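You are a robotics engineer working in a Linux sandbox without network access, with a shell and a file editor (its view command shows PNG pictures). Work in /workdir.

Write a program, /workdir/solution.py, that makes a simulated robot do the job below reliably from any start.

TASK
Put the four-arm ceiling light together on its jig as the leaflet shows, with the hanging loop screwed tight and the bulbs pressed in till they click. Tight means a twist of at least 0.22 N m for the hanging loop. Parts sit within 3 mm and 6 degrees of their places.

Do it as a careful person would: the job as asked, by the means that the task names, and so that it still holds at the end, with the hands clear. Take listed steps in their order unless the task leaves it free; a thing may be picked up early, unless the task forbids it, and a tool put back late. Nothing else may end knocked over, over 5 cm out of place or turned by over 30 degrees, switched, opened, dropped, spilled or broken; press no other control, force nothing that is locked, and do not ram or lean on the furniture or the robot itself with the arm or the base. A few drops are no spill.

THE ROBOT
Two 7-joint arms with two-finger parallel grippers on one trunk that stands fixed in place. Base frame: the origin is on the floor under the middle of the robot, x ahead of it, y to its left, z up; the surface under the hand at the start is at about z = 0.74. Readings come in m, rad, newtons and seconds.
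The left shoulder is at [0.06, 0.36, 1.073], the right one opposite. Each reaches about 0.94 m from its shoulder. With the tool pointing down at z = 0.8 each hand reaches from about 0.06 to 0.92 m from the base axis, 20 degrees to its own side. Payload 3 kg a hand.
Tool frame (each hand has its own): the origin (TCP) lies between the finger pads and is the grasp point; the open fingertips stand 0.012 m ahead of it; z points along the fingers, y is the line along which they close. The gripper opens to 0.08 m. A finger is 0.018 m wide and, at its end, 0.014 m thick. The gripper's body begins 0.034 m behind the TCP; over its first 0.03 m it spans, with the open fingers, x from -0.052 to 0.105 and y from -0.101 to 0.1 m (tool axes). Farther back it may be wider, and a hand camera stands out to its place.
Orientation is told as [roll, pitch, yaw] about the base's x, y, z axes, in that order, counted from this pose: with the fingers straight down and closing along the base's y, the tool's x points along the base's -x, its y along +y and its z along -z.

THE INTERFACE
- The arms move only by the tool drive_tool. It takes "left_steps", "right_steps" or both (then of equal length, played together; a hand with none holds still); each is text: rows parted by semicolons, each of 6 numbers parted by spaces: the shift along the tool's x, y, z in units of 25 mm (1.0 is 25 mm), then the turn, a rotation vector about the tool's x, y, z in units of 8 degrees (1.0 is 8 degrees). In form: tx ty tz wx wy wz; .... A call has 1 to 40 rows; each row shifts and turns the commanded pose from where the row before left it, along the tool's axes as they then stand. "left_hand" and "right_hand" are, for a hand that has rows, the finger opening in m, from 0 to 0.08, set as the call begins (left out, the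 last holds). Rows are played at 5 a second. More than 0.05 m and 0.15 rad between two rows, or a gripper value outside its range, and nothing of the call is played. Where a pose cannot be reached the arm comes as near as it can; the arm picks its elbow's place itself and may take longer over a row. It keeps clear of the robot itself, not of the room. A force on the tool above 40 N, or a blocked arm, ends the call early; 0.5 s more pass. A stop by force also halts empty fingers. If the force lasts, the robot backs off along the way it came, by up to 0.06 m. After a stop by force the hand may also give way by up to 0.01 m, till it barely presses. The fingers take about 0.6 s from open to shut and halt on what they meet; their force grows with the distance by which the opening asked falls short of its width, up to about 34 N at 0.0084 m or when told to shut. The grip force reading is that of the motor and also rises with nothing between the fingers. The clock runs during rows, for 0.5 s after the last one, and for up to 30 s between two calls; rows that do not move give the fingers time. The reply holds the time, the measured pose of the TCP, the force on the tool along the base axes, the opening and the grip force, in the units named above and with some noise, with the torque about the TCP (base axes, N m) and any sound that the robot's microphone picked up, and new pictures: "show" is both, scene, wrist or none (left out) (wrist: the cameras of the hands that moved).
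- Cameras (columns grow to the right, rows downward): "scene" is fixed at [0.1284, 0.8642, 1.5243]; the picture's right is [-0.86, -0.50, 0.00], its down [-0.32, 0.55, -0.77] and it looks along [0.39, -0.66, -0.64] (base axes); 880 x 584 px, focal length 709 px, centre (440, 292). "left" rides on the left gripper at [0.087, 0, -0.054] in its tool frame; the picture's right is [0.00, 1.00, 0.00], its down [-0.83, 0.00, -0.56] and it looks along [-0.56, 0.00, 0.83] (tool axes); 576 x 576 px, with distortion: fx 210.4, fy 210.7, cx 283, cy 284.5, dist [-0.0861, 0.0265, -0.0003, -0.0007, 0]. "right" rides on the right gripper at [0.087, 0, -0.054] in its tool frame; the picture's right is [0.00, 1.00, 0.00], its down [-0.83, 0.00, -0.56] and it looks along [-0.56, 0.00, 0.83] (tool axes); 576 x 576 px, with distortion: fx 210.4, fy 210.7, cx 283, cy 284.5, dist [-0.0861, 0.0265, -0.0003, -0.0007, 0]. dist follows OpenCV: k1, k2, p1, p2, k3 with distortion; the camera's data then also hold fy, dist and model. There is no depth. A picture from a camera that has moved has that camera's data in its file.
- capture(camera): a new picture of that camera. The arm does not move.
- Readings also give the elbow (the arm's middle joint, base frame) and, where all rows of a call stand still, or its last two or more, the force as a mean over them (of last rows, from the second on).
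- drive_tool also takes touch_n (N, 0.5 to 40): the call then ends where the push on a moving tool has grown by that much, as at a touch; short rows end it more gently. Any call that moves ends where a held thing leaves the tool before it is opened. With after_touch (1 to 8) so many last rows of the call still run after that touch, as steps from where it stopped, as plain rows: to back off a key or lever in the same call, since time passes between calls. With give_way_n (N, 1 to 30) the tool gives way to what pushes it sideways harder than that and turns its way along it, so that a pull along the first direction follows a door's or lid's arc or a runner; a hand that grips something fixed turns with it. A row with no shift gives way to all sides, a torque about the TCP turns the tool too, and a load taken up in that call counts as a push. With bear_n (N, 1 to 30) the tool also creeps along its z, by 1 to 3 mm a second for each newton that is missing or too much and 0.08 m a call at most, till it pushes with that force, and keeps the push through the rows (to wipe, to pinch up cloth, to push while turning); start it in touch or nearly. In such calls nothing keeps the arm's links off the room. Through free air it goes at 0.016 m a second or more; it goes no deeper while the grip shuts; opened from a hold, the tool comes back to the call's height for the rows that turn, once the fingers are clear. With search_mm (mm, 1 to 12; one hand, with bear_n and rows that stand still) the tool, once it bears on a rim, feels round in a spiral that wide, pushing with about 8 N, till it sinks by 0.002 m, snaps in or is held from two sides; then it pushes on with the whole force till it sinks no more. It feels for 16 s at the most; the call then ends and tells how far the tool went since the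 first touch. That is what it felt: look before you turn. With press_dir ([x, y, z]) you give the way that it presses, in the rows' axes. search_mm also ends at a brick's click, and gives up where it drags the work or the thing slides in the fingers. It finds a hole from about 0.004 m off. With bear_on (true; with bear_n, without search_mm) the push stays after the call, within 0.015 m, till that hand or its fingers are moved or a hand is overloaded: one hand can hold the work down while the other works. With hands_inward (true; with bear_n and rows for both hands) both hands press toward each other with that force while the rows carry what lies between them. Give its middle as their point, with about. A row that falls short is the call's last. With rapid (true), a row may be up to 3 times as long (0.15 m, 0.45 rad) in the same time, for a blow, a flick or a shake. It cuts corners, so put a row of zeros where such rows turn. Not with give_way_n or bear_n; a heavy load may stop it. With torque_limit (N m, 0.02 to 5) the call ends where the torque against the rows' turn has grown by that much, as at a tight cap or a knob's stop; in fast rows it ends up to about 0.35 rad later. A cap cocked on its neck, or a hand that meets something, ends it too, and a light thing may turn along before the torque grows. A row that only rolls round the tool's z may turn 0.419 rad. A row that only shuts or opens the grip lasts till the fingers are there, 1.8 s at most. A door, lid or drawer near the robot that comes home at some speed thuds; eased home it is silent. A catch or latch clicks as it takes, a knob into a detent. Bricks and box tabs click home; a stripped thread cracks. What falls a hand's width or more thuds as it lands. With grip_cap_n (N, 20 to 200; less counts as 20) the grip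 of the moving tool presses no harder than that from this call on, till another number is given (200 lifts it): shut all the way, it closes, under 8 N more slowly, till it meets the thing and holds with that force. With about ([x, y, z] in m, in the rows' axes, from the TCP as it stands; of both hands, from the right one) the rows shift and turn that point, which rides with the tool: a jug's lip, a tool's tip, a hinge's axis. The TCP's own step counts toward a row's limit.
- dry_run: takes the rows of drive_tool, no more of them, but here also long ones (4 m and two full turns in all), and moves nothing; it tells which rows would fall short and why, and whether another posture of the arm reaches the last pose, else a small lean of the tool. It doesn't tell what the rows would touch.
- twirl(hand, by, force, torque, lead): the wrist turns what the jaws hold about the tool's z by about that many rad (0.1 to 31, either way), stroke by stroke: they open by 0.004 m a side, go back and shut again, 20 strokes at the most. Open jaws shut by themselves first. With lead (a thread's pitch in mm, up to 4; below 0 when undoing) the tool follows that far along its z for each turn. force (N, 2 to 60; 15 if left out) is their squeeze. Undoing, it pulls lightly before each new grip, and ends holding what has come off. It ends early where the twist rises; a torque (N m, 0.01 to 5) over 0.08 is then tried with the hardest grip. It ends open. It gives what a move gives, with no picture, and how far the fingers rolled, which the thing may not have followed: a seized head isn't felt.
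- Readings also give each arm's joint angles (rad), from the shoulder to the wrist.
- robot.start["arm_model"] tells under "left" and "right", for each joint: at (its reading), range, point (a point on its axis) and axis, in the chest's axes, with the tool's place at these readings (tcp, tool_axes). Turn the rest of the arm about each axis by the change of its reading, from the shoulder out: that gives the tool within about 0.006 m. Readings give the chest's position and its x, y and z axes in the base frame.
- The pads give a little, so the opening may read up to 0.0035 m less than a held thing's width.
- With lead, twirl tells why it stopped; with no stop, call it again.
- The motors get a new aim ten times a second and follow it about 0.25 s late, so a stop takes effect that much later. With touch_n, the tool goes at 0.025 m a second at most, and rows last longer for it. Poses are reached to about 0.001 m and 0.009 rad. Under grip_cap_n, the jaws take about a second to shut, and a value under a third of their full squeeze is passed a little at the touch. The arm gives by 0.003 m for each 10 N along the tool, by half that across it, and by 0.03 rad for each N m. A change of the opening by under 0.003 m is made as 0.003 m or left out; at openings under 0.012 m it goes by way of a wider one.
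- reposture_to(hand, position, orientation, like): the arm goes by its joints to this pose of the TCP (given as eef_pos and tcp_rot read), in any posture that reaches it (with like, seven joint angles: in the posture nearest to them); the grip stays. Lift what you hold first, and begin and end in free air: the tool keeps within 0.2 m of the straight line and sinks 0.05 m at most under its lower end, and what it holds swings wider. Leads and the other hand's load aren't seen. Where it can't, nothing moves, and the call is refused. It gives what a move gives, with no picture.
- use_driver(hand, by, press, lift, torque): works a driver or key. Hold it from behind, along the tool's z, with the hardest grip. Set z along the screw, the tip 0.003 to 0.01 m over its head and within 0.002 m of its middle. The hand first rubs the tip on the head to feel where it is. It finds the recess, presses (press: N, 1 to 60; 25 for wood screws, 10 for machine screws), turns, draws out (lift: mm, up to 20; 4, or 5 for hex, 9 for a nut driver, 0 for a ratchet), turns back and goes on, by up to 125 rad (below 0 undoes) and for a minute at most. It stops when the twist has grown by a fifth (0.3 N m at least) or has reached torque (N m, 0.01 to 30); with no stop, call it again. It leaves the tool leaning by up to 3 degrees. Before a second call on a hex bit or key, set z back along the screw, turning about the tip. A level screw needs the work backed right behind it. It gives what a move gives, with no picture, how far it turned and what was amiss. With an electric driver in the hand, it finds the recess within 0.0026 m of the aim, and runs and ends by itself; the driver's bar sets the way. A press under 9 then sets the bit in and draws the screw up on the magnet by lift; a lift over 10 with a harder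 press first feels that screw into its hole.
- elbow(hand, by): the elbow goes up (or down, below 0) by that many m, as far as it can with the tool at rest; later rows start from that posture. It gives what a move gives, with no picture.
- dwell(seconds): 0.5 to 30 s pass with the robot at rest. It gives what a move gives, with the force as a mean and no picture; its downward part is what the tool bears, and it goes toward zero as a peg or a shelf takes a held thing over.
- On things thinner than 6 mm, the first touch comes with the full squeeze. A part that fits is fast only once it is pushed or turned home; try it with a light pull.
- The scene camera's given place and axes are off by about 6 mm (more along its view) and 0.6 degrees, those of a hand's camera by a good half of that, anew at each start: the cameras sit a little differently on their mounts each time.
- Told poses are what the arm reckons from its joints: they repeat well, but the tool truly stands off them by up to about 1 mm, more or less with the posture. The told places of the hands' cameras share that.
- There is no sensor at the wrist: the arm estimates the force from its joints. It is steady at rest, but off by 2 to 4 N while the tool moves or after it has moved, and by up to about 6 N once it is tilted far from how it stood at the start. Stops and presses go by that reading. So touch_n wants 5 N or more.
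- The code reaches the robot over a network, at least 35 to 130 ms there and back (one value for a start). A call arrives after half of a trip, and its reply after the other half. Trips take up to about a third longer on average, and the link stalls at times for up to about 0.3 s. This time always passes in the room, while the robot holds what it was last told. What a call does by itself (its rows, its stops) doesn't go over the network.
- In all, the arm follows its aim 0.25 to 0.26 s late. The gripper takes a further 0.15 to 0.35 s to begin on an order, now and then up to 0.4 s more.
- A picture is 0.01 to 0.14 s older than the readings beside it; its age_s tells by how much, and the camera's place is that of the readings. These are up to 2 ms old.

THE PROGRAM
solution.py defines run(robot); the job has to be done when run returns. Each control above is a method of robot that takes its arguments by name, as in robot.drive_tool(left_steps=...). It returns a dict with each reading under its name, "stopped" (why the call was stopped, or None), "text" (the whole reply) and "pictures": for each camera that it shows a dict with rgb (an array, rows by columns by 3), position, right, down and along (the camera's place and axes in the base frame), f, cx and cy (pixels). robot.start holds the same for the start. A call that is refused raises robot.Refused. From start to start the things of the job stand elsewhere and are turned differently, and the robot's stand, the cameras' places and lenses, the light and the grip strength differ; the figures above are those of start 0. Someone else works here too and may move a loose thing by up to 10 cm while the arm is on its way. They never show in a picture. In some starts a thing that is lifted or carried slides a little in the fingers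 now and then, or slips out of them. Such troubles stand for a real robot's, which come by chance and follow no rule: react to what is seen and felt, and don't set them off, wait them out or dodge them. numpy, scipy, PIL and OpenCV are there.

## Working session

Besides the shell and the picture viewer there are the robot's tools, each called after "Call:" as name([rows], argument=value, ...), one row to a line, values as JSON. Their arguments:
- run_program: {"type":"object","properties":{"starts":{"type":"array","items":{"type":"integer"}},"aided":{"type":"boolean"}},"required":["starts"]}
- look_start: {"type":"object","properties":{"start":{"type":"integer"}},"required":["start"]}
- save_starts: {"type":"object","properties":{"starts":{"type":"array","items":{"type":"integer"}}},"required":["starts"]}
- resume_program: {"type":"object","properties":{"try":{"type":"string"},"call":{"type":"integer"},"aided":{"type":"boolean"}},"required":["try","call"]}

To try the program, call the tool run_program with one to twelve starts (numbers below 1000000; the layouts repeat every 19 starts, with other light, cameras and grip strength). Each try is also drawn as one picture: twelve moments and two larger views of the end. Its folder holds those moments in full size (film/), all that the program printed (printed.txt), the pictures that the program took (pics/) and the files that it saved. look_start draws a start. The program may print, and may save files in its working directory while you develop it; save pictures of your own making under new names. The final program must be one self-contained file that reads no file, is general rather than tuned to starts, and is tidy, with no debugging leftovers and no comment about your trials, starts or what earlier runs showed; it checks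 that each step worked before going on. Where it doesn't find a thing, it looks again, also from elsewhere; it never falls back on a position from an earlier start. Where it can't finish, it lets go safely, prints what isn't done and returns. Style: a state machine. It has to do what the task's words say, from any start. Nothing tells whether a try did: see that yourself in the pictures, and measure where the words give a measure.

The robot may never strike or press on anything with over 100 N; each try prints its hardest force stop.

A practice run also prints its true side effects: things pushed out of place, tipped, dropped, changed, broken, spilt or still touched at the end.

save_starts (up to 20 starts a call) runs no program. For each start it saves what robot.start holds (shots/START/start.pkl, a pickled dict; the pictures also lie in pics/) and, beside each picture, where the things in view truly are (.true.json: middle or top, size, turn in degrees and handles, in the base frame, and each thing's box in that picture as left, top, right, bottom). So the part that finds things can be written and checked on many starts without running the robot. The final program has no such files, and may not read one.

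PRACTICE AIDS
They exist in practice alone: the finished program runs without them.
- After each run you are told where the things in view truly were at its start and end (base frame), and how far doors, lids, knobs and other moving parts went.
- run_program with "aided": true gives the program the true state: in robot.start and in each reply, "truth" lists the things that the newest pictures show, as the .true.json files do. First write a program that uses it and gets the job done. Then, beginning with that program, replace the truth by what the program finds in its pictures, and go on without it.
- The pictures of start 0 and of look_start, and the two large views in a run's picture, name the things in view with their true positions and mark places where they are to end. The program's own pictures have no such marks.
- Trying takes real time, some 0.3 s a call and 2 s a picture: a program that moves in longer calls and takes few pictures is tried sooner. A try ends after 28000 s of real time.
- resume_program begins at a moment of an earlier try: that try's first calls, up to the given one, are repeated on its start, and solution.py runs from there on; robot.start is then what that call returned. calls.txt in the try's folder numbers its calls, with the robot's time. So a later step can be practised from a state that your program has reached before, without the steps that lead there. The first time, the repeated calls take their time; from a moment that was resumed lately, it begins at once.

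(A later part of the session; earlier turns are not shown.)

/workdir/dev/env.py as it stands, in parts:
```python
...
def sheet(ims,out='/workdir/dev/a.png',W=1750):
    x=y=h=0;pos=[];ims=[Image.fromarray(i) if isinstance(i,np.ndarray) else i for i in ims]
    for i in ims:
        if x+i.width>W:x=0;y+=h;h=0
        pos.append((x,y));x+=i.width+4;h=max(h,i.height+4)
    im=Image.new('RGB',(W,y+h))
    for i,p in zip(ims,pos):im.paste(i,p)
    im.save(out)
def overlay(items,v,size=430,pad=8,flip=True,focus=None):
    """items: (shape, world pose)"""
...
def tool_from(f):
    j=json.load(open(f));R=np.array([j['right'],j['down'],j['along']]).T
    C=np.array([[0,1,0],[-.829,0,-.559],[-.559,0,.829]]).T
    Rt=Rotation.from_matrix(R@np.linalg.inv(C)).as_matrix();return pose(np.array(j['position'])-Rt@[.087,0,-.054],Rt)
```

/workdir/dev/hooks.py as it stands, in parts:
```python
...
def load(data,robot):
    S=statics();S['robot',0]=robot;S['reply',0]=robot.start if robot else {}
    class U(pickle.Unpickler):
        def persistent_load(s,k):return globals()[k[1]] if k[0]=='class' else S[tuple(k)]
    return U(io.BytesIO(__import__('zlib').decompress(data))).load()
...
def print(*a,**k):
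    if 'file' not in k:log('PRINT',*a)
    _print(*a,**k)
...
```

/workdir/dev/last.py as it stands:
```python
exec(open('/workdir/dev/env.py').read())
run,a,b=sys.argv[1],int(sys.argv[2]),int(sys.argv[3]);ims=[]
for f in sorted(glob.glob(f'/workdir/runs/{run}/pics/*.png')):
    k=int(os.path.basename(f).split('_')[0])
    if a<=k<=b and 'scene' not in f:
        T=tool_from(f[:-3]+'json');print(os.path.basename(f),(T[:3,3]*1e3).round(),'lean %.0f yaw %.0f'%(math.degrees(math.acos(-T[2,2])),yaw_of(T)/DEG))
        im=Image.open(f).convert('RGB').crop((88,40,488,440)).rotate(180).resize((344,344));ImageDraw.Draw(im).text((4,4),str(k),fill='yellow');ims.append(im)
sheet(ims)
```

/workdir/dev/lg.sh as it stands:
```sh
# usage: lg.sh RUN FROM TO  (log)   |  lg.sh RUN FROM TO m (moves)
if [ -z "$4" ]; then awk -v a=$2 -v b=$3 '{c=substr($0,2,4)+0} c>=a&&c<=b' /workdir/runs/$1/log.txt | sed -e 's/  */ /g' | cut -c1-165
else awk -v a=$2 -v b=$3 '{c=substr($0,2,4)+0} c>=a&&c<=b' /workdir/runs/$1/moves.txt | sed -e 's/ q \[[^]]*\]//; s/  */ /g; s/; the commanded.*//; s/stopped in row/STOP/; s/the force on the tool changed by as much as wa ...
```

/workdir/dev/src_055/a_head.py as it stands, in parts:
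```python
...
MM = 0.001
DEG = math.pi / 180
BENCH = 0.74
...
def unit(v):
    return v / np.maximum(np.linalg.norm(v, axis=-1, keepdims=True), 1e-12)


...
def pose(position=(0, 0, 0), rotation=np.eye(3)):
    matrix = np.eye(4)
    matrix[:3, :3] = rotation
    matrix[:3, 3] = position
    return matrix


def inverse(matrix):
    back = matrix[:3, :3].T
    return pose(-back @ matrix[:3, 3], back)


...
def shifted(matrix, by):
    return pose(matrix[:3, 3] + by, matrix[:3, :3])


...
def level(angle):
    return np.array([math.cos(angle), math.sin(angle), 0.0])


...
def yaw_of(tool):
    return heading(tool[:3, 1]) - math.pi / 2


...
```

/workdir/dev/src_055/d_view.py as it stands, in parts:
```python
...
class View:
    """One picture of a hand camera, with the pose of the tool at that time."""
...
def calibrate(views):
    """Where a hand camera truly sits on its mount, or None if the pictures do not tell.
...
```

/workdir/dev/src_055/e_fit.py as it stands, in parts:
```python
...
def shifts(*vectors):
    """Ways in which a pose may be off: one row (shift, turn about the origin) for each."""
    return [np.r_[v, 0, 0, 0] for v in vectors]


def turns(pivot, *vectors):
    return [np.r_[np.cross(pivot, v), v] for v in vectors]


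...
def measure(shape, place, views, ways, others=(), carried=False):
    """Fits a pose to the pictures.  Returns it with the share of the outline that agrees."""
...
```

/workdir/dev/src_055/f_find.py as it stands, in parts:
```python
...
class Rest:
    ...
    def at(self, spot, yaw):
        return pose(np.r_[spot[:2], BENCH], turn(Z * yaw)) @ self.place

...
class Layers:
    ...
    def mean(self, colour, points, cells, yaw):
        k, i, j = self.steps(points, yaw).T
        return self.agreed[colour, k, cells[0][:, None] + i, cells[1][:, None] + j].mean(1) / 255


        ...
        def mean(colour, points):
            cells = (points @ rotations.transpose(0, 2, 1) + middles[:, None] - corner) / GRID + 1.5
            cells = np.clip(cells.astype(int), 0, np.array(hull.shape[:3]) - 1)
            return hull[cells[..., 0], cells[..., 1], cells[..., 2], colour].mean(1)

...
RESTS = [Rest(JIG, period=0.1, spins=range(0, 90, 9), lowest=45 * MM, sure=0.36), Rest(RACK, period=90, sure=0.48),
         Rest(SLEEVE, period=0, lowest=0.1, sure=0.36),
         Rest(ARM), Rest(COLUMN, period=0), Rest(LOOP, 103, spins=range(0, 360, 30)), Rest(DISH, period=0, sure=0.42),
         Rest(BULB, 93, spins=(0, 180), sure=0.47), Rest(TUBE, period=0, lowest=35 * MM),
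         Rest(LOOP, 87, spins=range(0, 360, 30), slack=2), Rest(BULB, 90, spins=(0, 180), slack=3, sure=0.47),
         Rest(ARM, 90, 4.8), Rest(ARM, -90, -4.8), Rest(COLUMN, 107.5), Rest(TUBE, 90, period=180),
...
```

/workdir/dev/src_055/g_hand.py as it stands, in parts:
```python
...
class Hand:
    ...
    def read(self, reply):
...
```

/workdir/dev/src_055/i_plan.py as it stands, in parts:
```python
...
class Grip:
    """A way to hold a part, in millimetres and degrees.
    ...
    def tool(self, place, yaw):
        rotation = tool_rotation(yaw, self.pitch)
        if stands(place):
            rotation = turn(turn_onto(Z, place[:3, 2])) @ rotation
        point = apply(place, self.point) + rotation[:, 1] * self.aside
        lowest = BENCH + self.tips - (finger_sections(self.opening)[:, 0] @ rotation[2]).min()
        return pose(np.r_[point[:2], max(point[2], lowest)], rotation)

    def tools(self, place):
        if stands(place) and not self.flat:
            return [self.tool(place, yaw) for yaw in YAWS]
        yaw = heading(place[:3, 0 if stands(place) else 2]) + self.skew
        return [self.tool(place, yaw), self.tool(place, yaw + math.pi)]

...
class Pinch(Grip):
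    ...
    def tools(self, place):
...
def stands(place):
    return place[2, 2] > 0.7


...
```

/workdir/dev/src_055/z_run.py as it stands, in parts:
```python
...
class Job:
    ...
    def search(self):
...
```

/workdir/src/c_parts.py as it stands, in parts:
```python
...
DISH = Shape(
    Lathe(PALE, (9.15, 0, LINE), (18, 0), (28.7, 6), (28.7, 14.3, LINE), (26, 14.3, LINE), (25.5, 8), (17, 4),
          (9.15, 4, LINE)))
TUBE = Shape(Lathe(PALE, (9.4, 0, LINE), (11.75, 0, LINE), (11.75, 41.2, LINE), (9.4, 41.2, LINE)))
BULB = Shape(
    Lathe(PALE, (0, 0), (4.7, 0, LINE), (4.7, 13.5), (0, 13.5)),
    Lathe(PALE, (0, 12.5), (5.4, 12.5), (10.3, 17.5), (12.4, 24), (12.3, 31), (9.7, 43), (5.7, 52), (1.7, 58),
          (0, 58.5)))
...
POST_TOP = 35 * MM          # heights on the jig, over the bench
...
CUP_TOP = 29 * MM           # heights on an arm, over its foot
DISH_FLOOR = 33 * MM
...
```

View /workdir/runs/055_start161/film.png

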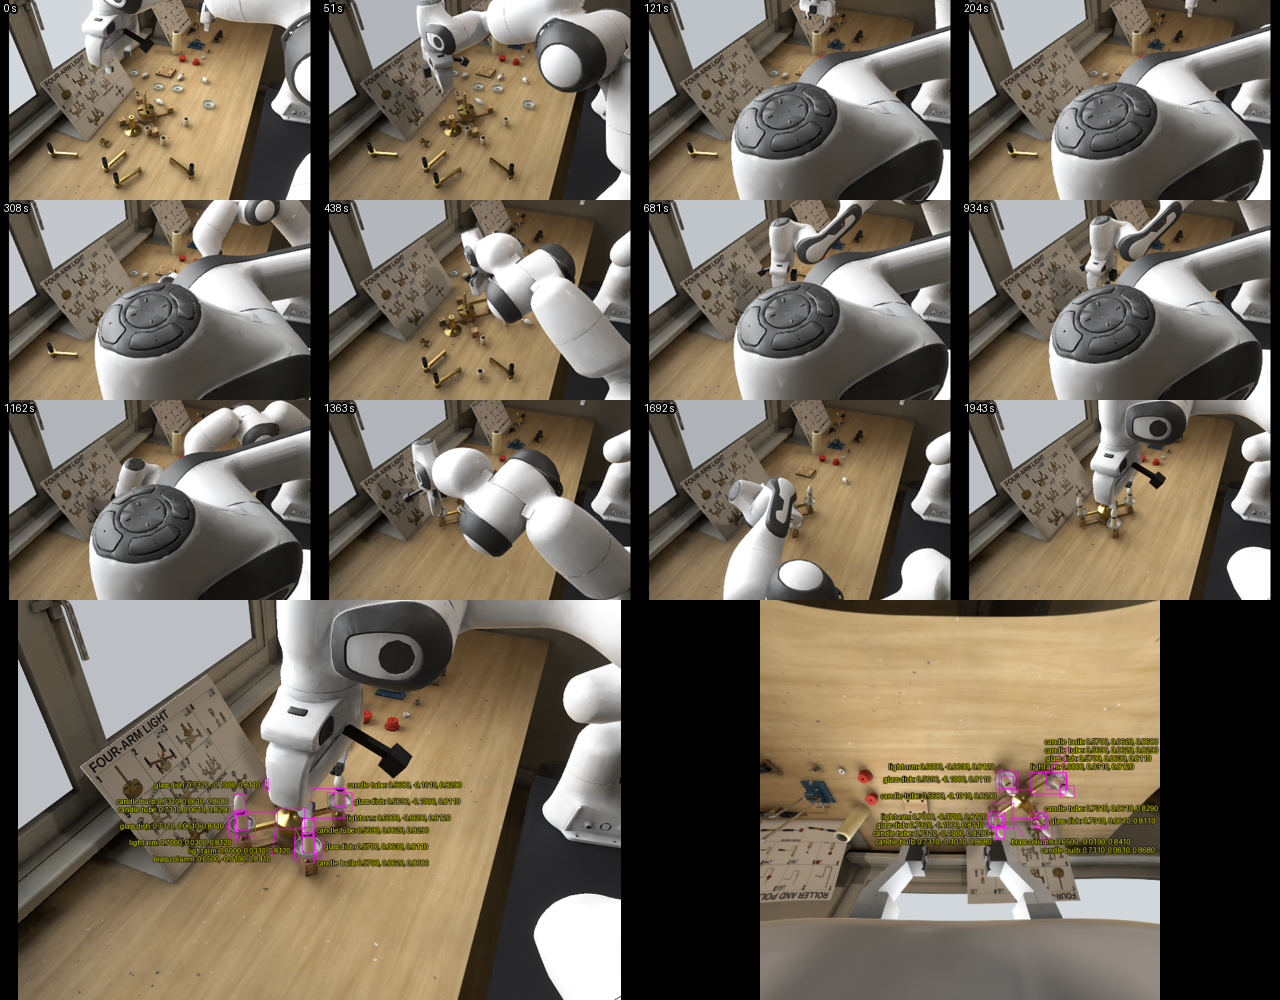

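```bash
cd /workdir && python - <<'E'
exec(open('/workdir/dev/env.py').read())
for run,a in (('055_start164',500),):
  for f in sorted(glob.glob(f'/workdir/runs/{run}/pics/*.png')):
    k=int(os.path.basename(f).split('_')[0])
    if k>a and 'scene' not in f:
        T=tool_from(f[:-3]+'json');print(os.path.basename(f)[:5],(T[:3,3]*1e3).round().astype(int),end='; ')
E
```

```text
502_r [ 569 -101  905]; 504_r [ 568 -101  892]; 506_r [ 569 -101  888]; 515_r [ 568 -101  888]; 517_r [ 592 -231  846]; 524_r [731  63 903]; 526_r [731  62 893]; 532_r [732  62 884]; 535_r [ 532 -449  829]; 542_r [ 569 -105  898]; 545_r [ 572 -110  886]; 560_r [ 580 -113  910]; 562_r [605 -91 930]; 564_r [ 577 -139  931]; 566_r [ 529 -112  930]; 568_r [ 513 -248  828]; 575_r [ 570 -107  899]; 577_r [ 570 -105  887]; 586_r [ 570 -106  914]; 590_r [ 501 -365  827]; 597_r [ 729 -108  899]; 599_r [ 729 -107  887]; 609_r [ 730 -107  914]; 612_r [ 841 -334  828]; 619_r [726  65 899]; 622_r [728  63 888]; 632_r [731  61 915]; 635_r [ 677 -204  828]; 641_r [ 578 -260  788]; 646_r [ 580 -259  828]; 654_l [ 577 -260  829]; 661_l [571  66 897]; 663_l [572  67 886]; 675_l [571  66 912]; 678_l [692 -44 970]; 680_l [684  15 971]; 682_l [565 128 930]; 684_l [485  24 930]; 686_l [607 -43 970]; 690_l [569  64 915]; 700_l [693 -42 970]; 702_l [685  17 971]; 704_l [565 129 929]; 706_l [487  27 931]; 708_l [607 -43 970]; 
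```

```bash
cd /workdir && python dev/last.py 055_start164 540 590 >/dev/null; sed -n 530,560p runs/055_start164/calls.txt | cut -d' ' -f1,2 | tr '\n' ';'
```

```text
530 1616.7;531 1626.0;532 1631.3;533 1632.3;534 1633.1;535 1637.5;536 1638.7;537 1640.2;538 1649.3;539 1652.7;540 1653.7;541 1655.8;542 1656.8;543 1658.4;544 1660.6;545 1661.8;546 1663.0;547 1664.2;548 1665.5;549 1666.5;550 1668.1;551 1669.5;552 1670.5;553 1679.8;554 1684.4;555 1685.4;556 1686.6;557 1691.0;558 1692.2;559 1693.6;560 1703.2;
```

View /workdir/dev/a.png

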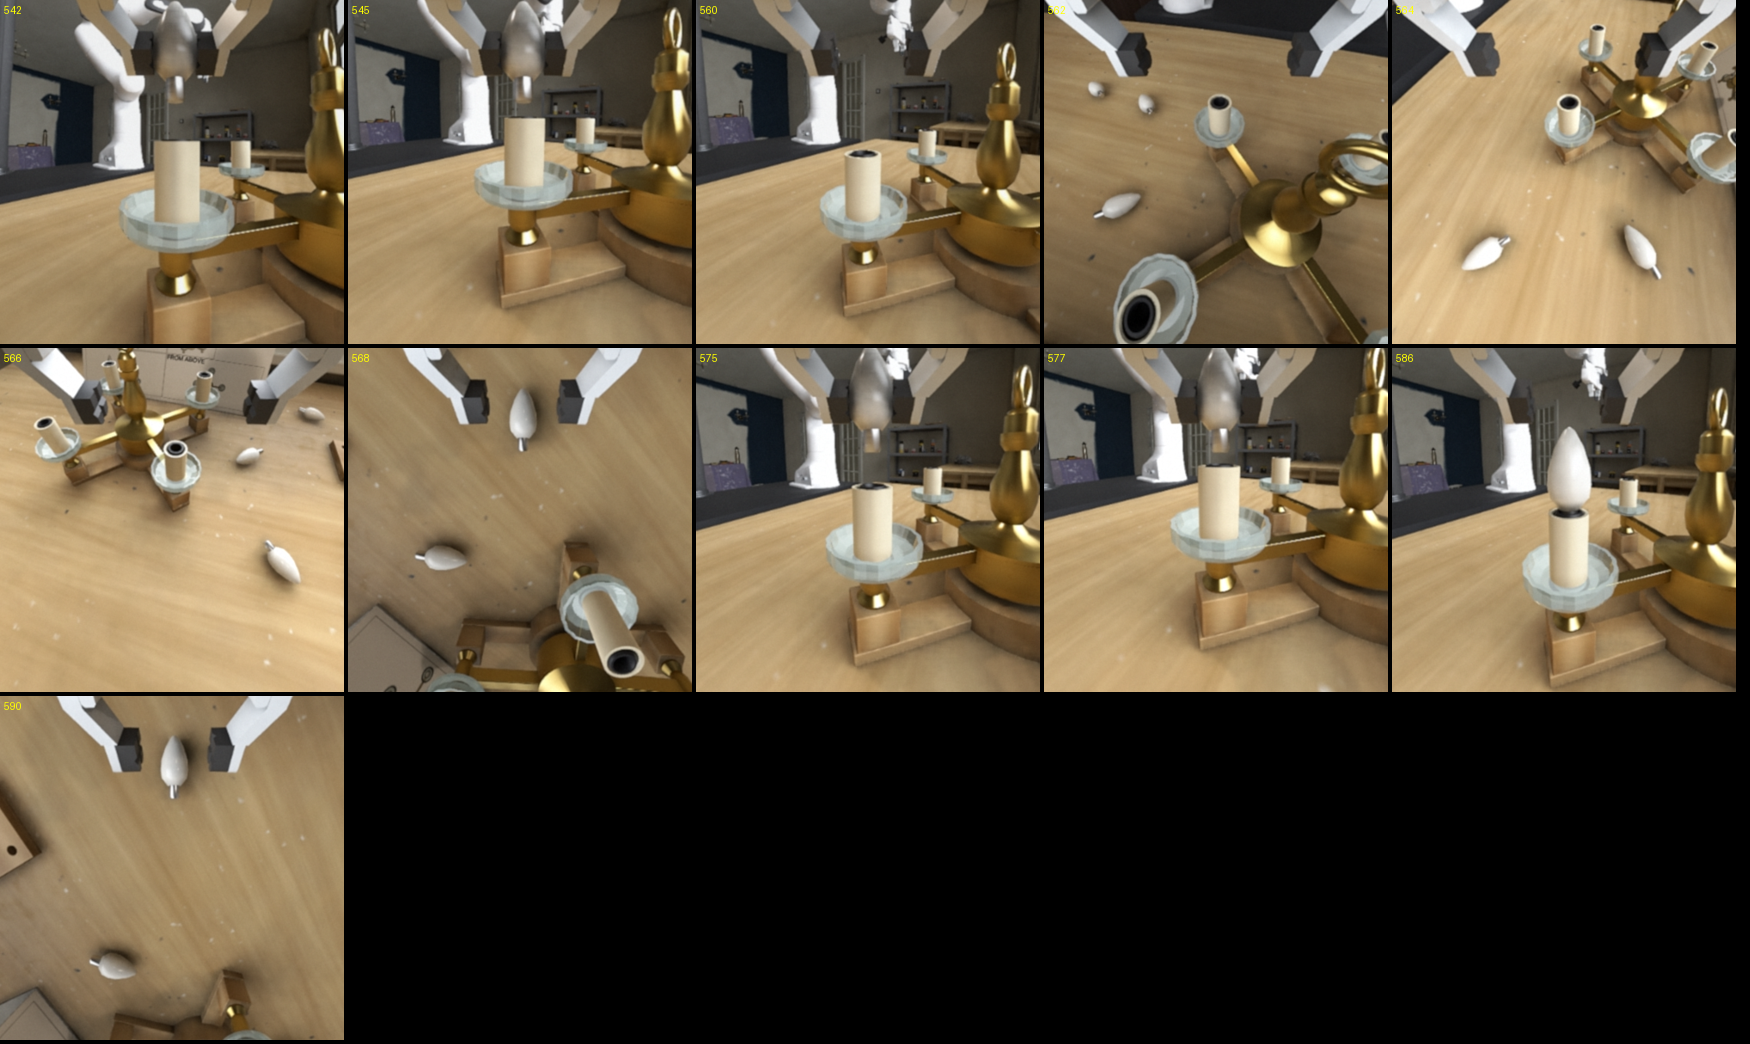

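```bash
cd /workdir && cat > dev/y7.py <<'E'
exec(open('/workdir/dev/env.py').read())
run='055_start164'
fs={int(os.path.basename(f).split('_')[0]):f for f in glob.glob(f'/workdir/runs/{run}/pics/*right.png')}
def V(k,w,m=np.eye(4)):
    j=json.load(open(fs[k][:-3]+'json'));j['rgb']=np.array(Image.open(fs[k]).convert('RGB'));return View(j,tool_from(fs[k][:-3]+'json'),w,m)
ks=sorted(fs)[1:9];m=calibrate([V(k,.08) for k in ks]);print(ks,m[:3,3]*1e3)
hub=np.array([.65,-.02,BENCH]);sock=hub+level(-135*DEG)*.115
ims=[]
for k in (542,545,575,577):
    v=V(k,.024,m);print(k,v.tool[:3,3]*1e3,'z',v.tool[:3,2],'yaw',yaw_of(v.tool)/DEG)
    tube=pose(sock+Z*(POST_TOP+DISH_FLOOR));p,s=measure(DISH,pose(sock+Z*(POST_TOP+CUP_TOP)),[v],shifts(X*MM,Y*MM,Z*.3*MM),[(TUBE,tube)]);print('  dish',p[:3,3]*1e3,s)
    res=[]
    for pitch in (35,45,55):
      for dx in (-6,0,6):
        g=Grip(29,24.8,pitch,7,0,True);lay=[r for r in RESTS if r.shape is BULB and not stands(r.place)][0].at([.5,0],0)
        for t in g.tools(lay):
            h=inverse(t)@lay
            if (v.tool@h)[2,2]<.5:continue
            h=shifted(h,unit(h[:3,3]-[.087,0,-.054])*dx*MM)
            off=2;ways=shifts(X*off*MM,Y*.4*MM,Z*off*MM)+turns(np.zeros(3),Y*off*2.5*DEG,X*.6*DEG)
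            hh,s=measure(BULB,h,[v],ways,[],carried=True);P=v.tool@hh
            res.append((s,P,hh))
    res.sort(key=lambda r:-r[0])
    for s,P,hh in res[::2]:print('  bulb %.2f'%s,'foot-sock',(P[:3,3]-sock)*1e3,'axis',P[:3,2],'hold',hh[:3,3]*1e3)
    ims.append(overlay([(BULB,res[0][1]),(TUBE,tube)],v,400,25))
sheet(ims)
E
python dev/y7.py
```

```text
[38, 41, 44, 46, 51, 54, 58, 61] [-0.13 -2.89  1.77]
542 [ 569.47 -105.36  898.09] z [-0.43  0.74 -0.52] yaw -239.65656850057138
  dish [ 567.48 -100.91  804.09] 0.3972817459323492
  bulb 0.52 foot-sock [ -8.05  10.16 131.82] axis [ 0.1  -0.17  0.98] hold [13.67  0.46 27.98]
  bulb 0.47 foot-sock [ -9.37  12.34 132.48] axis [ 0.14 -0.23  0.96] hold [11.78  0.5  29.8 ]
  bulb 0.42 foot-sock [ -3.54   2.37 129.43] axis [ 0.03 -0.05  1.  ] hold [20.42  0.5  21.55]
  bulb 0.40 foot-sock [ -0.    -4.48 127.29] axis [-0.02  0.04  1.  ] hold [26.26  0.92 16.1 ]
  bulb 0.28 foot-sock [ -4.06   4.13 131.04] axis [ 0.19 -0.32  0.93] hold [18.12  0.07 22.23]
545 [ 572.49 -110.24  886.44] z [-0.39  0.67 -0.63] yaw -239.667324448338
  dish [ 567.54 -100.84  804.13] 0.403706297531601
  bulb 0.51 foot-sock [  2.7   -8.3  117.97] axis [-0.08  0.12  0.99] hold [21.41  0.88 18.79]
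  bulb 0.47 foot-sock [ -4.94   5.67 118.87] axis [ 0.09 -0.15  0.98] hold [10.69  0.42 30.58]
  bulb 0.46 foot-sock [  5.55 -13.13 116.88] axis [-0.11  0.18  0.98] hold [25.79  0.87 15.12]
  bulb 0.39 foot-sock [ -2.67   1.75 117.95] axis [ 0.08 -0.15  0.99] hold [14.25  0.44 27.64]
  bulb 0.33 foot-sock [  0.89  -5.29 118.15] axis [ 0.11 -0.19  0.98] hold [19.06  0.93 21.4 ]
575 [ 570.35 -106.85  898.64] z [-0.37  0.64 -0.67] yaw -240.34290100300177
  dish [ 568.1  -101.26  804.02] 0.46342059703426286
  bulb 0.50 foot-sock [ -1.91  -0.76 128.97] axis [0.   0.01 1.  ] hold [17.99  0.55 24.32]
  bulb 0.49 foot-sock [ -5.94   7.28 129.55] axis [ 0.07 -0.11  0.99] hold [11.53  0.07 30.58]
  bulb 0.47 foot-sock [ -0.46  -3.33 128.75] axis [-0.02  0.06  1.  ] hold [20.15  0.56 22.28]
  bulb 0.44 foot-sock [  3.54 -10.89 128.04] axis [-0.08  0.16  0.98] hold [26.41  0.81 16.44]
  bulb 0.33 foot-sock [ -0.08  -4.15 129.15] axis [ 0.05 -0.08  1.  ] hold [20.45  0.63 21.35]
577 [ 569.94 -104.7   886.62] z [-0.36  0.63 -0.69] yaw -240.3293145300947
  dish [ 568.41 -101.46  804.05] 0.42627844131493287
  bulb 0.51 foot-sock [ -2.62   2.19 116.79] axis [ 0. -0.  1.] hold [17.08  0.57 25.38]
  bulb 0.49 foot-sock [ -3.63   4.62 116.89] axis [ 0.01 -0.01  1.  ] hold [15.22  0.25 27.21]
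  bulb 0.48 foot-sock [ -0.44  -1.65 116.63] axis [-0.04  0.07  1.  ] hold [20.22  0.58 22.28]
  bulb 0.45 foot-sock [  3.61  -9.26 116.1 ] axis [-0.1   0.18  0.98] hold [26.51  0.83 16.36]
  bulb 0.30 foot-sock [ -0.35  -1.49 117.61] axis [ 0.08 -0.14  0.99] hold [19.45  0.43 21.67]
```

```bash
cd /workdir && grep -n "^RESTS" -A22 src/f_find.py; grep -h "BULB" runs/05[23]_start*/log.txt | grep -A0 "support BULB" | python -c "
import sys,re,collections
c=collections.Counter()
for l in sys.stdin:
    m=re.search(r'tilt ([\d.]+)/(\d+)',l)
    if m and float(m[1])>45:c[(round(float(m[1])/2)*2)]+=1
print(sorted(c.items()))"; grep -c "PUSH_HOME" runs/0[45]*_start*/log.txt | grep -v ":0"; python dev/last.py 055_start164 534 536
```

```text
304:RESTS = [Rest(JIG, period=0.1, spins=range(0, 90, 9), lowest=45 * MM, sure=0.36), Rest(RACK, period=90, sure=0.48),
305-         Rest(SLEEVE, period=0, lowest=0.1, sure=0.36),
306-         Rest(ARM), Rest(COLUMN, period=0), Rest(LOOP, 103, spins=range(0, 360, 30)), Rest(DISH, period=0, sure=0.42),
307-         Rest(BULB, 93, spins=(0, 180), sure=0.47), Rest(TUBE, period=0, lowest=35 * MM),
308-         Rest(LOOP, 87, spins=range(0, 360, 30), slack=2), Rest(BULB, 90, spins=(0, 180), slack=3, sure=0.47),
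309-         Rest(ARM, 90, 4.8), Rest(ARM, -90, -4.8), Rest(COLUMN, 107.5), Rest(TUBE, 90, period=180),
310-         Rest(DISH, 180, period=0), Rest(TUBE, period=0, lowest=50 * MM, slack=1.5, raised=RACK_TOP)]
311-UPRIGHT = {shape: Rest(shape, period=360 * (shape not in ROUND)) for shape in (ARM, LOOP, *ROUND)}
312-TUMBLED = {shape: Rest(shape, 90, slack=2) for shape in UPRIGHT}
313-
314-
315-def resting(shape, place):
316-    """The rest and pose into which a shape settles when it is let go on the bench at about this pose."""
317-    rest = max((rest for rest in RESTS if rest.shape is shape and rest.slack <= 1),
318-               key=lambda rest: 2 * rest.place[2, 2] * place[2, 2] + (shape is ARM) * rest.place[2, 1] * place[2, 1]
319-               - rest.place[2, 2] ** 2)
320-    axis = 0 if abs(rest.place[2, 2]) > 0.7 else 2
321-    return rest, rest.at(apply(place, shape.middle), heading(place[:3, axis]) - heading(rest.place[:3, axis]))
[(84, 1), (86, 1), (88, 2), (90, 4), (92, 78), (94, 125), (96, 11), (98, 4), (100, 1), (104, 2)]
runs/044_start118/log.txt:2
runs/049_start133/log.txt:1
runs/049_start137/log.txt:1
runs/052_start144/log.txt:2
runs/053_start154/log.txt:2
535_right.png [ 532. -449.  829.] lean 35 yaw 69
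```

View /workdir/runs/055_start164/pics/535_right.png

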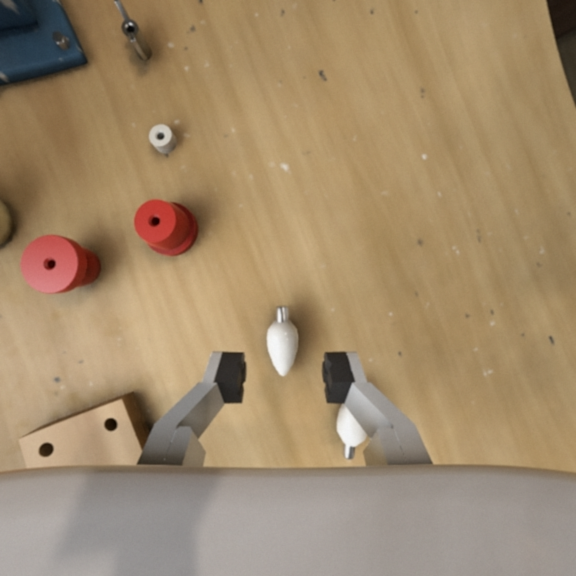

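```bash
cd /workdir && cat > dev/y8.py <<'E'
import glob,re,collections,numpy as np
np.set_printoptions(precision=1,suppress=True,linewidth=200)
R=collections.defaultdict(list)
for f in sorted(glob.glob('runs/049_start*/log.txt')+glob.glob('runs/05[23]_start*/log.txt')):
    L=open(f).read().split('\n');cur=None
    for l in L:
        if 'MOVE' in l:
            cur=None
            if 'BULB' in l and 'SEAT' in l:
                p=re.search(r'pitch (\d+)',l)[1];cur=dict(f=f.split('/')[1],call=l[1:5],holds=[],gaps=[],xy=[],click=False);R[p].append(cur)
        elif cur is not None:
            m=re.search(r'hold (\w+) sup (\S+) moved \[(.*?)\] \[(.*?)\](?: ERR \[(.*?)\] tilt (\S+))?',l)
            if m:cur['holds'].append((float(m[2]),np.array(m[3].split(),float),np.array(m[4].split(),float),m[6]))
            m=re.search(r'lower gap (\S+) xy \[(.*?)\].*stop',l)
            if m:cur['gaps'].append(float(m[1]));cur['xy'].append(np.array(m[2].split(),float))
            if 'RELEASE' in l:cur=None
for p,r in R.items():
    tot=np.array([sum(h[2][1] for h in c['holds']) for c in r if c['holds']]);mv=np.array([sum(h[1] for h in c['holds']) for c in r if c['holds']])
    print('pitch',p,len(r),'turn',tot.mean().round(1),tot.std().round(1),'moved',mv.mean(0),mv.std(0),'rim',sum(len(c['gaps'])>1 for c in r))
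    for c in r:
        if p=='35' or len(c['gaps'])>1 or abs(sum(h[2][1] for h in c['holds']))>4:print('  ',c['f'],c['call'],[(h[0],h[1][[0,2]].tolist(),float(h[2][1]),h[3]) for h in c['holds']],c['gaps'])
E
python dev/y8.py | cut -c1-250; for r in 052_start144 053_start154; do c=$(grep -m1 PUSH_HOME runs/$r/log.txt | cut -c2-5); sh dev/lg.sh $r $((c-22)) $((c+8)) m | grep -v settle | cut -c1-150 | tail -32; done
```

```text
pitch 45 77 turn 0.3 1.0 moved [-0.9  0.2 -0.2] [1.  0.5 0.6] rim 9
   049_start133  432 [(0.55, [0.1, 0.5], 0.2, '0.3/0'), (0.55, [0.0, 0.2], 0.1, '0.5/0')] [14.2, 14.2, 4.1]
   049_start133  510 [(0.55, [1.8, 0.6], 1.2, '1.2/8'), (0.56, [0.1, 0.1], -0.0, '0.2/6')] [14.2, 14.1, 4.3]
   049_start135  523 [(0.48, [0.1, 0.2], 0.9, '0.9/4'), (0.51, [-0.1, -0.2], 0.3, '0.7/4')] [14.0, 5.3]
   049_start146  568 [(0.58, [-0.5, 0.2], 0.6, '0.6/0'), (0.61, [0.0, 0.2], -0.6, '0.5/0')] [11.8, 5.7]
   052_start143  477 [(0.61, [-0.1, 0.1], 0.5, '0.7/4'), (0.6, [-0.3, 0.0], 0.2, '0.2/3')] [14.4, 14.4, 4.6]
   052_start143  504 [(0.51, [-0.1, 0.0], 0.8, '0.7/6'), (0.56, [0.4, -0.0], 0.1, '0.2/5')] [13.8, 5.5]
   052_start144  613 [(0.43, [-0.5, -0.2], -0.8, '1.0/6'), (0.45, [-0.4, 0.0], -0.3, '0.5/7')] [16.1, 16.2, 6.3]
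   053_start157  467 [(0.49, [-1.5, -1.0], -0.2, '0.5/1'), (0.51, [0.1, -0.3], 0.9, '0.7/1')] [14.8, 6.3]
   053_start158  456 [(0.34, [-4.6, 3.0], -0.2, '0.5/2'), (0.36, [-0.5, -0.2], -0.7, '1.2/2')] [15.7, 15.7, 6.9]
pitch 35 50 turn 0.7 1.7 moved [-0.7  0.1 -0.4] [0.8 0.5 0.8] rim 14
   049_start128  541 [(0.38, [-0.9, -0.3], -0.3, '0.7/1'), (0.43, [-0.0, 0.4], -0.4, '0.4/2')] [6.1]
   049_start130  487 [(0.46, [-1.0, -0.3], -0.4, '0.5/1'), (0.49, [-0.1, 0.2], -0.1, '0.2/1')] [5.8]
   049_start130  509 [(0.5, [-0.9, -0.5], 0.4, '0.4/0'), (0.55, [-0.8, 0.0], -0.1, '0.2/0')] [6.2]
   049_start131  428 [(0.34, [-0.1, -0.5], 0.9, '1.1/2'), (0.4, [-0.1, -0.1], 0.8, '1.2/2')] [5.3]
   049_start131  464 [(0.46, [-0.3, -0.6], 0.9, '1.0/0'), (0.43, [0.2, -0.3], 0.6, '0.7/0')] [5.1]
   049_start132  398 [(0.56, [0.6, -0.7], 1.6, '1.7/94'), (0.53, [-0.0, -0.1], 0.4, '0.3/94')] [5.1]
   049_start132  419 [(0.51, [-0.7, -0.4], 0.1, '0.2/3'), (0.49, [-0.6, -0.6], 1.4, '1.2/3'), (0.51, [-0.3, -0.0], 0.2, '0.4/2')] [6.1]
   049_start133  471 [(0.38, [-1.2, -0.2], -1.5, '1.5/5'), (0.38, [-0.6, 0.4], -0.3, '0.3/3')] [14.4, 14.3, 5.8]
   049_start134  439 [(0.61, [-0.9, -2.2], 2.0, '1.9/3'), (0.61, [-0.3, 0.5], -0.4, '0.1/1')] [5.7]
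   049_start134  519 [(0.6, [0.5, -0.1], 1.0, '1.1/0'), (0.6, [0.0, -0.2], 0.0, '0.0/0')] [5.3]
   049_start135  405 [(0.64, [-0.7, -0.2], 0.4, '0.3/1'), (0.65, [-0.5, 0.2], -0.2, '0.1/1')] [6.1]
   049_start135  446 [(0.63, [-0.8, -1.8], 1.4, '1.5/1'), (0.64, [0.2, -0.2], 0.6, '1.0/1')] [5.2]
   049_start136  437 [(0.47, [-1.4, -1.0], -0.5, '0.6/1'), (0.47, [0.0, 0.3], -0.8, '0.9/1')] [6.1]
   049_start136  462 [(0.5, [-0.7, -0.6], -0.2, '0.3/1'), (0.5, [-0.3, 0.2], -0.1, '0.3/1')] [4.9]
   049_start136  485 [(0.65, [-0.1, -0.5], 1.9, '2.1/1'), (0.64, [0.6, -0.4], 0.9, '1.0/1')] [14.1, 14.1, 5.1]
   049_start137  538 [(0.48, [0.8, 0.5], -0.8, '0.7/5'), (0.49, [-0.3, 0.7], -1.3, '1.6/5')] [15.0, 15.0, 6.3]
   049_start137  572 [(0.56, [-0.5, -0.9], 0.1, '0.6/2'), (0.54, [0.2, -0.0], 0.2, '0.5/2')] [6.3]
   049_start138  416 [(0.46, [-1.2, -0.1], -0.4, '0.7/0'), (0.49, [-0.2, 0.4], -0.2, '0.4/1')] [5.5]
   049_start138  533 [(0.51, [-0.5, -0.8], 1.2, '1.5/0'), (0.46, [0.1, -0.7], 1.6, '1.5/0')] [14.2, 14.1]
   049_start146  490 [(0.57, [-0.2, -1.0], 1.4, '1.4/0'), (0.56, [-0.0, 0.0], 0.1, '0.2/1')] [14.3, 14.3, 5.2]
   049_start146  532 [(0.48, [0.0, -0.7], 1.1, '1.1/2'), (0.55, [-0.1, -1.4], 2.5, '2.5/1')] [4.5]
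   052_start139  428 [(0.54, [-0.7, 0.5], -0.5, '0.8/2'), (0.61, [-1.3, -0.7], 1.3, '1.5/3'), (0.57, [0.4, 1.0], -1.5, '1.3/1')] [14.0, 14.0, 5.0]
   052_start140  407 [(0.57, [-0.9, -0.5], 0.3, '0.6/1'), (0.55, [-0.6, 0.2], -0.2, '0.3/1')] [6.1]
   052_start141  464 [(0.58, [-0.5, -0.5], 0.6, '0.5/1'), (0.58, [0.4, -0.0], 0.7, '0.8/1')] [5.4]
   052_start142  436 [(0.34, [0.1, 0.4], 0.7, '0.5/2'), (0.33, [-0.1, 0.4], 0.0, '0.3/1')] [4.6]
   052_start144  585 [(0.34, [-3.3, -0.5], 6.3, '6.2/8')] [0.2]
   052_start145  440 [(0.47, [-0.6, -0.9], 0.7, '0.7/94'), (0.48, [0.0, -0.1], 0.3, '0.5/94')] [5.4]
   052_start147  538 [(0.4, [-0.4, 0.7], -1.3, '1.5/1'), (0.43, [-0.3, 0.3], 0.0, '0.2/2')] [5.0]
   052_start147  560 [(0.51, [0.2, -0.6], 2.1, '2.0/0'), (0.53, [0.2, -0.0], 0.9, '0.9/0')] [13.8, 14.0, 5.0]
   052_start147  585 [(0.55, [0.7, 0.5], 2.4, '2.3/4'), (0.58, [-0.3, 0.6], -0.9, '0.9/2')] [15.6, 15.7, 6.8]
   052_start149  563 [(0.48, [-0.7, 0.8], -2.1, '1.9/0'), (0.5, [-0.3, 0.4], -0.5, '0.4/2')] [4.8]
   052_start149  609 [(0.43, [-1.2, -1.0], 1.8, '1.9/0'), (0.48, [-0.8, 0.3], 0.0, '0.1/0')] [6.1]
   052_start150  583 [(0.61, [-1.2, -0.8], 0.1, '0.1/0'), (0.62, [-0.1, 0.4], 0.3, '0.2/0')] [5.6]
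   052_start150  619 [(0.55, [-1.1, -0.7], 0.6, '0.5/0'), (0.54, [-0.5, 0.1], -0.2, '0.2/0')] [6.6]
   052_start151  408 [(0.37, [0.2, 0.5], -0.4, '0.4/94'), (0.44, [-1.1, -0.3], -0.2, '0.1/94')] [14.5, 14.5, 5.8]
   052_start151  432 [(0.64, [0.4, -1.1], 1.7, '1.6/3'), (0.56, [-0.2, -0.2], 0.1, '0.2/2')] [4.9]
   052_start151  472 [(0.51, [0.0, -0.7], 0.8, '0.6/4'), (0.5, [-0.8, -1.0], 1.8, '2.0/3')] [14.8, 5.9]
   052_start151  510 [(0.4, [0.9, 0.1], 2.2, '2.4/2'), (0.42, [0.2, -0.1], 1.3, '1.3/2')] [4.4]
   053_start152  416 [(0.58, [0.3, 0.4], 0.1, '0.1/0'), (0.59, [-1.0, -0.5], 0.4, '0.3/0')] [6.0]
   053_start152  457 [(0.66, [-0.6, -0.8], -0.4, '0.4/2'), (0.64, [0.0, 0.2], 0.1, '0.2/2')] [14.4, 13.9]
   053_start154  425 [(0.53, [-0.5, -0.3], -0.5, '0.4/94'), (0.55, [0.2, -0.1], 0.3, '0.3/94')] [13.7, 13.7, 4.9]
   053_start154  455 [(0.56, [0.3, -0.7], 0.0, '0.2/7'), (0.56, [-0.1, -0.6], 0.1, '0.1/7'), (0.57, [0.2, -0.2], 0.3, '0.3/7')] [15.5, 15.5, 6.9]
   053_start155  444 [(0.38, [-0.2, 0.6], -1.1, '1.5/1'), (0.44, [-0.4, 0.5], -1.6, '1.4/2')] [5.1]
   053_start155  465 [(0.48, [-0.7, -1.1], 1.0, '0.9/1'), (0.49, [-0.2, -0.4], 1.1, '1.1/1')] [15.3, 15.3, 6.3]
   053_start155  489 [(0.54, [-0.3, -0.1], 1.0, '1.0/1'), (0.58, [-0.4, 0.4], -0.1, '0.2/1')] [5.8]
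   053_start156  414 [(0.56, [-1.5, 0.0], -0.4, '0.4/1'), (0.56, [-0.4, 0.6], 0.3, '0.7/1')] [6.1]
   053_start156  436 [(0.38, [-1.1, -0.3], 0.1, '0.2/1'), (0.39, [-0.5, 0.7], -0.4, '0.6/1')] [4.8]
   053_start156  505 [(0.45, [-0.7, 0.3], -1.0, '1.2/0'), (0.43, [-0.1, 0.4], -0.1, '0.2/0')] [4.5]
   053_start158  434 [(0.59, [-0.8, -0.9], 1.2, '1.2/3'), (0.59, [0.1, -0.2], 0.6, '0.7/2')] [6.0]
   053_start159  392 [(0.43, [-0.8, 0.1], 0.1, '0.2/0'), (0.52, [-0.1, 0.0], 0.7, '0.6/0')] [5.9]
[ 619 1870.7] l 1 {'left_hand': 0.0} -> [ 532.2 -264.9 756.9] [ 0. 44.8 -177.5] F [-0.6 -0.9 2.9] T [0.25, 0.02, 0.07] w 22.4 
[ 620 1872.1] l 4 {} -> [ 532.1 -264.4 792.3] [ 0. 44.9 -177.5] F [-0.1 -0.1 3.2] T [0.23, 0.51, -0.07] w 22.4 
[ 621 1881.7] l 40 {} -> [597.9 141.1 840.5] [ 2.8 -24. -107.9] F [-0.5 -1.6 1. ] T [0.1, -0.19, 0.06] w 22.4 
[ 622 1886.0] l 18 {} -> [731.7 66.1 895.9] [ 0.4 -54.8 -90.4] F [-1.9 1.1 1.9] T [0.13, -0.31, 0.17] w 22.4 
[ 623 1887.2] l 2 {'show': 'wrist'} -> [731.7 66.3 895.9] [ 0.4 -54.8 -90.4] F [-1.9 1.1 1.8] T [0.11, -0.31, 0.15] w 22.4 
[ 624 1889.5] l 7 {'touch_n': 7} -> [732.1 64.2 884.1] [ -0.5 -53.9 -89.7] F [-1.3 0.4 1.9] T [0.18, -0.31, 0.31] w 22.4 
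[ 625 1890.5] l 2 {'show': 'wrist'} -> [732.1 64.2 884.1] [ -0.4 -53.9 -89.7] F [-1.2 0.3 1.9] T [0.18, -0.31, 0.3] w 22.4 
[ 626 1892.1] l 4 {'touch_n': 7} -> [731.8 64. 882.1] [ 0.3 -53.6 -90.3] F [-0.3 0.5 3.8] T [0.29, -0.36, -0.04] w 22.4 
[ 627 1893.5] l 9 {'touch_n': 7} -> [732.4 63.8 878.9] [ 0.3 -53.7 -90.3] F [0.5 1.4 3.3] T [0.06, -0.24, 0.16] w 22.4 ["STOP 4 (left hand): touch
[ 628 1894.6] l 8 {'touch_n': 7} -> [732.6 64. 879. ] [ 0.3 -53.6 -90.2] F [0.6 1. 4.3] T [0.21, -0.16, -0.02] w 22.4 ["STOP 2 (left hand): touch
[ 629 1899.0] l 2 {'bear_n': 8, 'search_mm': 4, 'press_dir': [0.8046, -0.003, 0.5938]} -> [732.7 61.6 871.2] [ -0.6 -54.1 -89.8] F [-1.2 -1. 9.4] T [0
[ 630 1901.0] l 7 {'touch_n': 10} -> [732.6 61.8 869.1] [ -0.1 -53.6 -90.4] F [0.3 1.3 4.4] T [0.03, -0.04, -0.09] w 22.4 ["STOP 7 (left hand): touch
[ 631 1902.3] l 3 {} -> [732.6 61.9 869.1] [ 0. -53.7 -90.4] F [-0.1 1.3 7.3] T [0.01, -0.03, -0.09] w 22.4 
[ 632 1903.5] l 3 {} -> [732.7 61.8 869. ] [ 0.1 -53.7 -90.5] F [-1. 1.5 11.4] T [0.0, -0.01, -0.09] w 22.4 
[ 633 1904.8] l 3 {} -> [732.8 61.7 869. ] [ 0.1 -53.8 -90.6] F [-2. 1.8 15.7] T [-0.03, 0.02, -0.1] w 22.4 
[ 634 1906.0] l 3 {} -> [733. 61.6 869. ] [ 0.2 -53.9 -90.6] F [-2.9 2. 19.8] T [-0.05, 0.04, -0.1] w 22.4 
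[ 635 1907.2] l 3 {} -> [733.1 61.4 869.1] [ 0.3 -53.9 -90.7] F [-4.1 2.4 24. ] T [-0.07, 0.05, -0.1] w 22.4 
[ 636 1908.5] l 3 {} -> [733.3 61.3 869. ] [ 0.4 -54. -90.8] F [-5.2 2.7 28.1] T [-0.08, 0.07, -0.12] w 22.4 
[ 637 1909.7] l 3 {} -> [733.5 61.2 869. ] [ 0.4 -54.1 -90.9] F [-6.2 3. 32.4] T [-0.09, 0.09, -0.12] w 22.4 
[ 638 1911.2] l 4 {} -> [733.1 61.1 869.2] [ 1. -53.7 -91.3] F [-1.3 1.4 5.4] T [0.11, -0.28, -0.05] w 22.4 
[ 639 1912.4] l 1 {'left_hand': 0.0374} -> [734.2 61.7 869.1] [ 0.9 -53.7 -91.6] F [-0.6 1.2 3.2] T [0.07, -0.29, 0.14] w 37.6 
[ 640 1913.8] l 4 {} -> [733.1 60.1 913.8] [ 0.9 -53.7 -91.5] F [-1.3 -0.4 1.1] T [0.12, -0.13, 0.09] w 37.6 
[ 641 1914.9] l 2 {'show': 'wrist'} -> [733.2 60.3 913.5] [ 0.9 -53.7 -91.6] F [-1.4 -0.3 1.1] T [0.1, -0.14, 0.1] w 37.6 
[ 642 1924.0] l 40 {'left_hand': 0.0} -> [729.2 64.8 946.9] [-2. 2. 23.6] F [-1.7 -1.4 1.2] T [0.18, -0.31, -0.15] w 0.0 
[ 643 1925.2] l 3 {'left_hand': 0.0} -> [732. 66.3 941.1] [ 0.2 0. 29.9] F [-3. 0. 2.2] T [0.11, -0.4, 0.03] w 0.0 
[ 644 1928.5] l 13 {'touch_n': 7} -> [732.3 65.6 908. ] [ 0. 0. 29.8] F [-0.2 0.8 5. ] T [-0.19, -0.09, 0.01] w 0.0 
[ 645 1929.7] l 3 {} -> [732.4 66. 907.9] [-0.2 -0.1 29.8] F [-0.5 0.5 8. ] T [-0.18, -0.23, 0.04] w 0.0 
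[ 646 1931.0] l 3 {} -> [733.1 65.3 907.8] [-0.3 -0.1 29.8] F [-1.8 0.1 11. ] T [-0.18, -0.21, -0.03] w 0.0 
[ 647 1932.2] l 3 {} -> [733.2 64.9 907.7] [-0.4 -0.2 29.8] F [-1.6 0.3 13.9] T [-0.22, -0.2, -0.04] w 0.0 
[ 648 1933.4] l 3 {} -> [733.1 64.8 907.6] [-0.6 -0.2 29.8] F [-1.6 -0.4 16.8] T [-0.29, -0.14, 0.0] w 0.0 
[ 649 1934.7] l 3 {} -> [734.2 64.7 907.8] [-0.8 -0.3 29.8] F [-1.4 -0.8 19.3] T [-0.17, -0.06, 0.05] w 0.0 
[ 469 1389.3] r 1 {} -> [781.8 49.8 885.6] [ 0.2 -48.2 74.6] F [-0.9 0.7 -2.4] T [-0.11, -0.26, -0.14] w 22.8 
[ 470 1390.7] r 4 {'touch_n': 7} -> [781.8 49.6 881.8] [ 0.2 -48.2 74.7] F [-1.4 -0.6 -0.2] T [-0.22, 0.0, 0.03] w 22.8 
[ 471 1391.7] r 2 {'show': 'wrist'} -> [781.8 49.6 881.9] [ 0.2 -48.2 74.7] F [-1.6 -0.6 -0.3] T [-0.22, -0.02, 0.02] w 22.8 
[ 472 1392.6] r 1 {} -> [781.9 49.8 882. ] [ 0. -48.6 74.8] F [-0.9 -0.1 -1.4] T [-0.16, -0.11, -0.08] w 22.8 
[ 473 1393.8] r 3 {'touch_n': 7} -> [781.9 49.8 882.2] [ 0. -48.6 74.9] F [-1.1 -0.1 -1.6] T [-0.15, -0.13, -0.09] w 22.8 
[ 474 1394.9] r 9 {'touch_n': 7} -> [782. 49.5 879.1] [ 0. -48.6 74.9] F [-1. -0.7 -0.3] T [-0.06, -0.04, -0.11] w 22.8 ["STOP 3 (right hand): touch
[ 475 1396.1] r 8 {'touch_n': 7} -> [782. 49.5 879.1] [ -0.1 -48.6 74.9] F [-1.9 0.8 -0.5] T [-0.05, -0.1, -0.1] w 22.8 ["STOP 3 (right hand): touch
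[ 476 1403.7] r 2 {'bear_n': 8, 'search_mm': 4, 'press_dir': [0.75, 0.0013, 0.6615]} -> [781.7 44.6 871. ] [ 0.3 -48.6 74.6] F [-2.7 0. 5.6] T [-0.19,
[ 477 1405.6] r 7 {'touch_n': 10} -> [781.8 44.7 870.5] [ 0.4 -48.6 74.6] F [-2.3 1.2 1.8] T [-0.3, -0.18, -0.05] w 22.8 ["STOP 7 (right hand): touch
[ 478 1406.8] r 3 {} -> [781.9 44.7 870.3] [ 0.2 -48.7 74.7] F [-3.4 1. 4.5] T [-0.28, -0.34, -0.11] w 22.8 
[ 479 1408.0] r 3 {} -> [781.9 44.5 869.4] [ 0.1 -48.7 74.8] F [-4. 1.5 6.2] T [-0.16, -0.32, -0.13] w 22.8 
[ 480 1409.2] r 3 {} -> [782. 44.6 869.2] [ 0.1 -48.8 74.8] F [-4.7 1.3 8.7] T [-0.15, -0.3, -0.14] w 22.8 
[ 481 1410.3] r 3 {} -> [782.1 44.8 868.9] [ 0. -48.8 74.9] F [-5.4 1. 12.3] T [-0.13, -0.35, -0.07] w 22.8 
[ 482 1411.5] r 3 {} -> [782.2 44.9 868.9] [ -0.1 -48.9 75. ] F [-6.4 0.6 15.9] T [-0.11, -0.33, -0.04] w 22.8 
[ 483 1412.7] r 3 {} -> [782.4 45. 868.9] [ -0.2 -49. 75.1] F [-7.6 0.1 19.6] T [-0.01, -0.36, -0.12] w 22.8 
[ 484 1413.8] r 3 {} -> [782.3 44.9 868.8] [ -0.4 -49.1 75.2] F [-7. 1.3 22.9] T [0.08, -0.42, -0.12] w 22.8 
[ 485 1415.0] r 3 {} -> [782.4 45. 868.8] [ -0.4 -49.2 75.3] F [-7.9 1.3 26.4] T [0.07, -0.42, -0.13] w 22.7 
[ 486 1416.2] r 3 {} -> [782.5 45. 868.8] [ -0.5 -49.3 75.3] F [-8.9 1.1 29.9] T [0.08, -0.39, -0.11] w 22.7 
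[ 487 1417.3] r 3 {} -> [782.6 45. 868.8] [ -0.5 -49.3 75.4] F [-9.4 1.1 32.1] T [0.08, -0.39, -0.12] w 22.7 
[ 488 1418.9] r 5 {} -> [782.4 45. 868.9] [ -0.8 -49.4 75.6] F [-4. 1.4 2.9] T [0.06, -0.31, -0.19] w 22.8 
[ 489 1420.5] r 1 {'right_hand': 0.0378} -> [782.4 45. 868.9] [ -0.7 -49.3 75.5] F [-2.9 1. -1.4] T [0.02, -0.32, -0.19] w 37.8 
[ 490 1421.9] r 4 {} -> [782.3 44.6 912. ] [ -0.7 -49.3 75.4] F [-0.6 1.1 -3.1] T [-0.06, -0.23, -0.18] w 37.8 
[ 491 1422.8] r 2 {'show': 'wrist'} -> [782.3 44.6 912. ] [ -0.7 -49.3 75.5] F [-0.8 1. -3.1] T [-0.06, -0.23, -0.19] w 37.8 
[ 492 1431.9] r 40 {} -> [ 725.6 -333. 1115.2] [ 5.4 -33.4 49.4] F [-1.2 1.1 -1.4] T [-0.11, -0.12, -0.04] w 37.8 
[ 493 1440.5] r 40 {} -> [ 439.4 -569.6 1160.9] [ 4.2 -10.3 16.6] F [-0.8 0.7 -1.2] T [0.24, -0.19, 0.13] w 37.8 
[ 494 1444.5] r 17 {} -> [ 301. -600.4 1148.1] [ 0. -0.2 0.2] F [-0.9 1.4 -1.4] T [0.0, -0.09, 0.0] w 37.8 
[ 495 1453.7] l 40 {'left_hand': 0.0} -> [ 602.8 511.7 1154.6] [0.6 0.2 6.9] F [-0.7 0.3 -0.3] T [0.13, -0.06, 0.08] w 0.0 
[ 496 1462.2] l 40 {'left_hand': 0.0} -> [ 787.6 184.7 1005.9] [ 0.3 -0.3 13.3] F [-0.2 -0.3 -1.3] T [0.07, 0.1, 0.05] w 0.0 
[ 497 1465.4] l 13 {'left_hand': 0.0} -> [782. 60.4 937.6] [ 0.3 0.1 15.4] F [-0.8 -1.1 0.1] T [0.16, -0.11, 0.11] w 0.0 
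[ 498 1468.5] l 13 {'touch_n': 7} -> [782.5 59.7 907.9] [ 0. 0. 15.4] F [-0.6 -1.4 0. ] T [0.34, -0.02, -0.12] w 0.0 ["STOP 13 (left hand): touch
[ 499 1469.7] l 3 {} -> [782.6 59.5 907.8] [ 0. -0.1 15.4] F [-0.8 -1.5 2.9] T [0.34, -0.04, -0.11] w 0.0 
```

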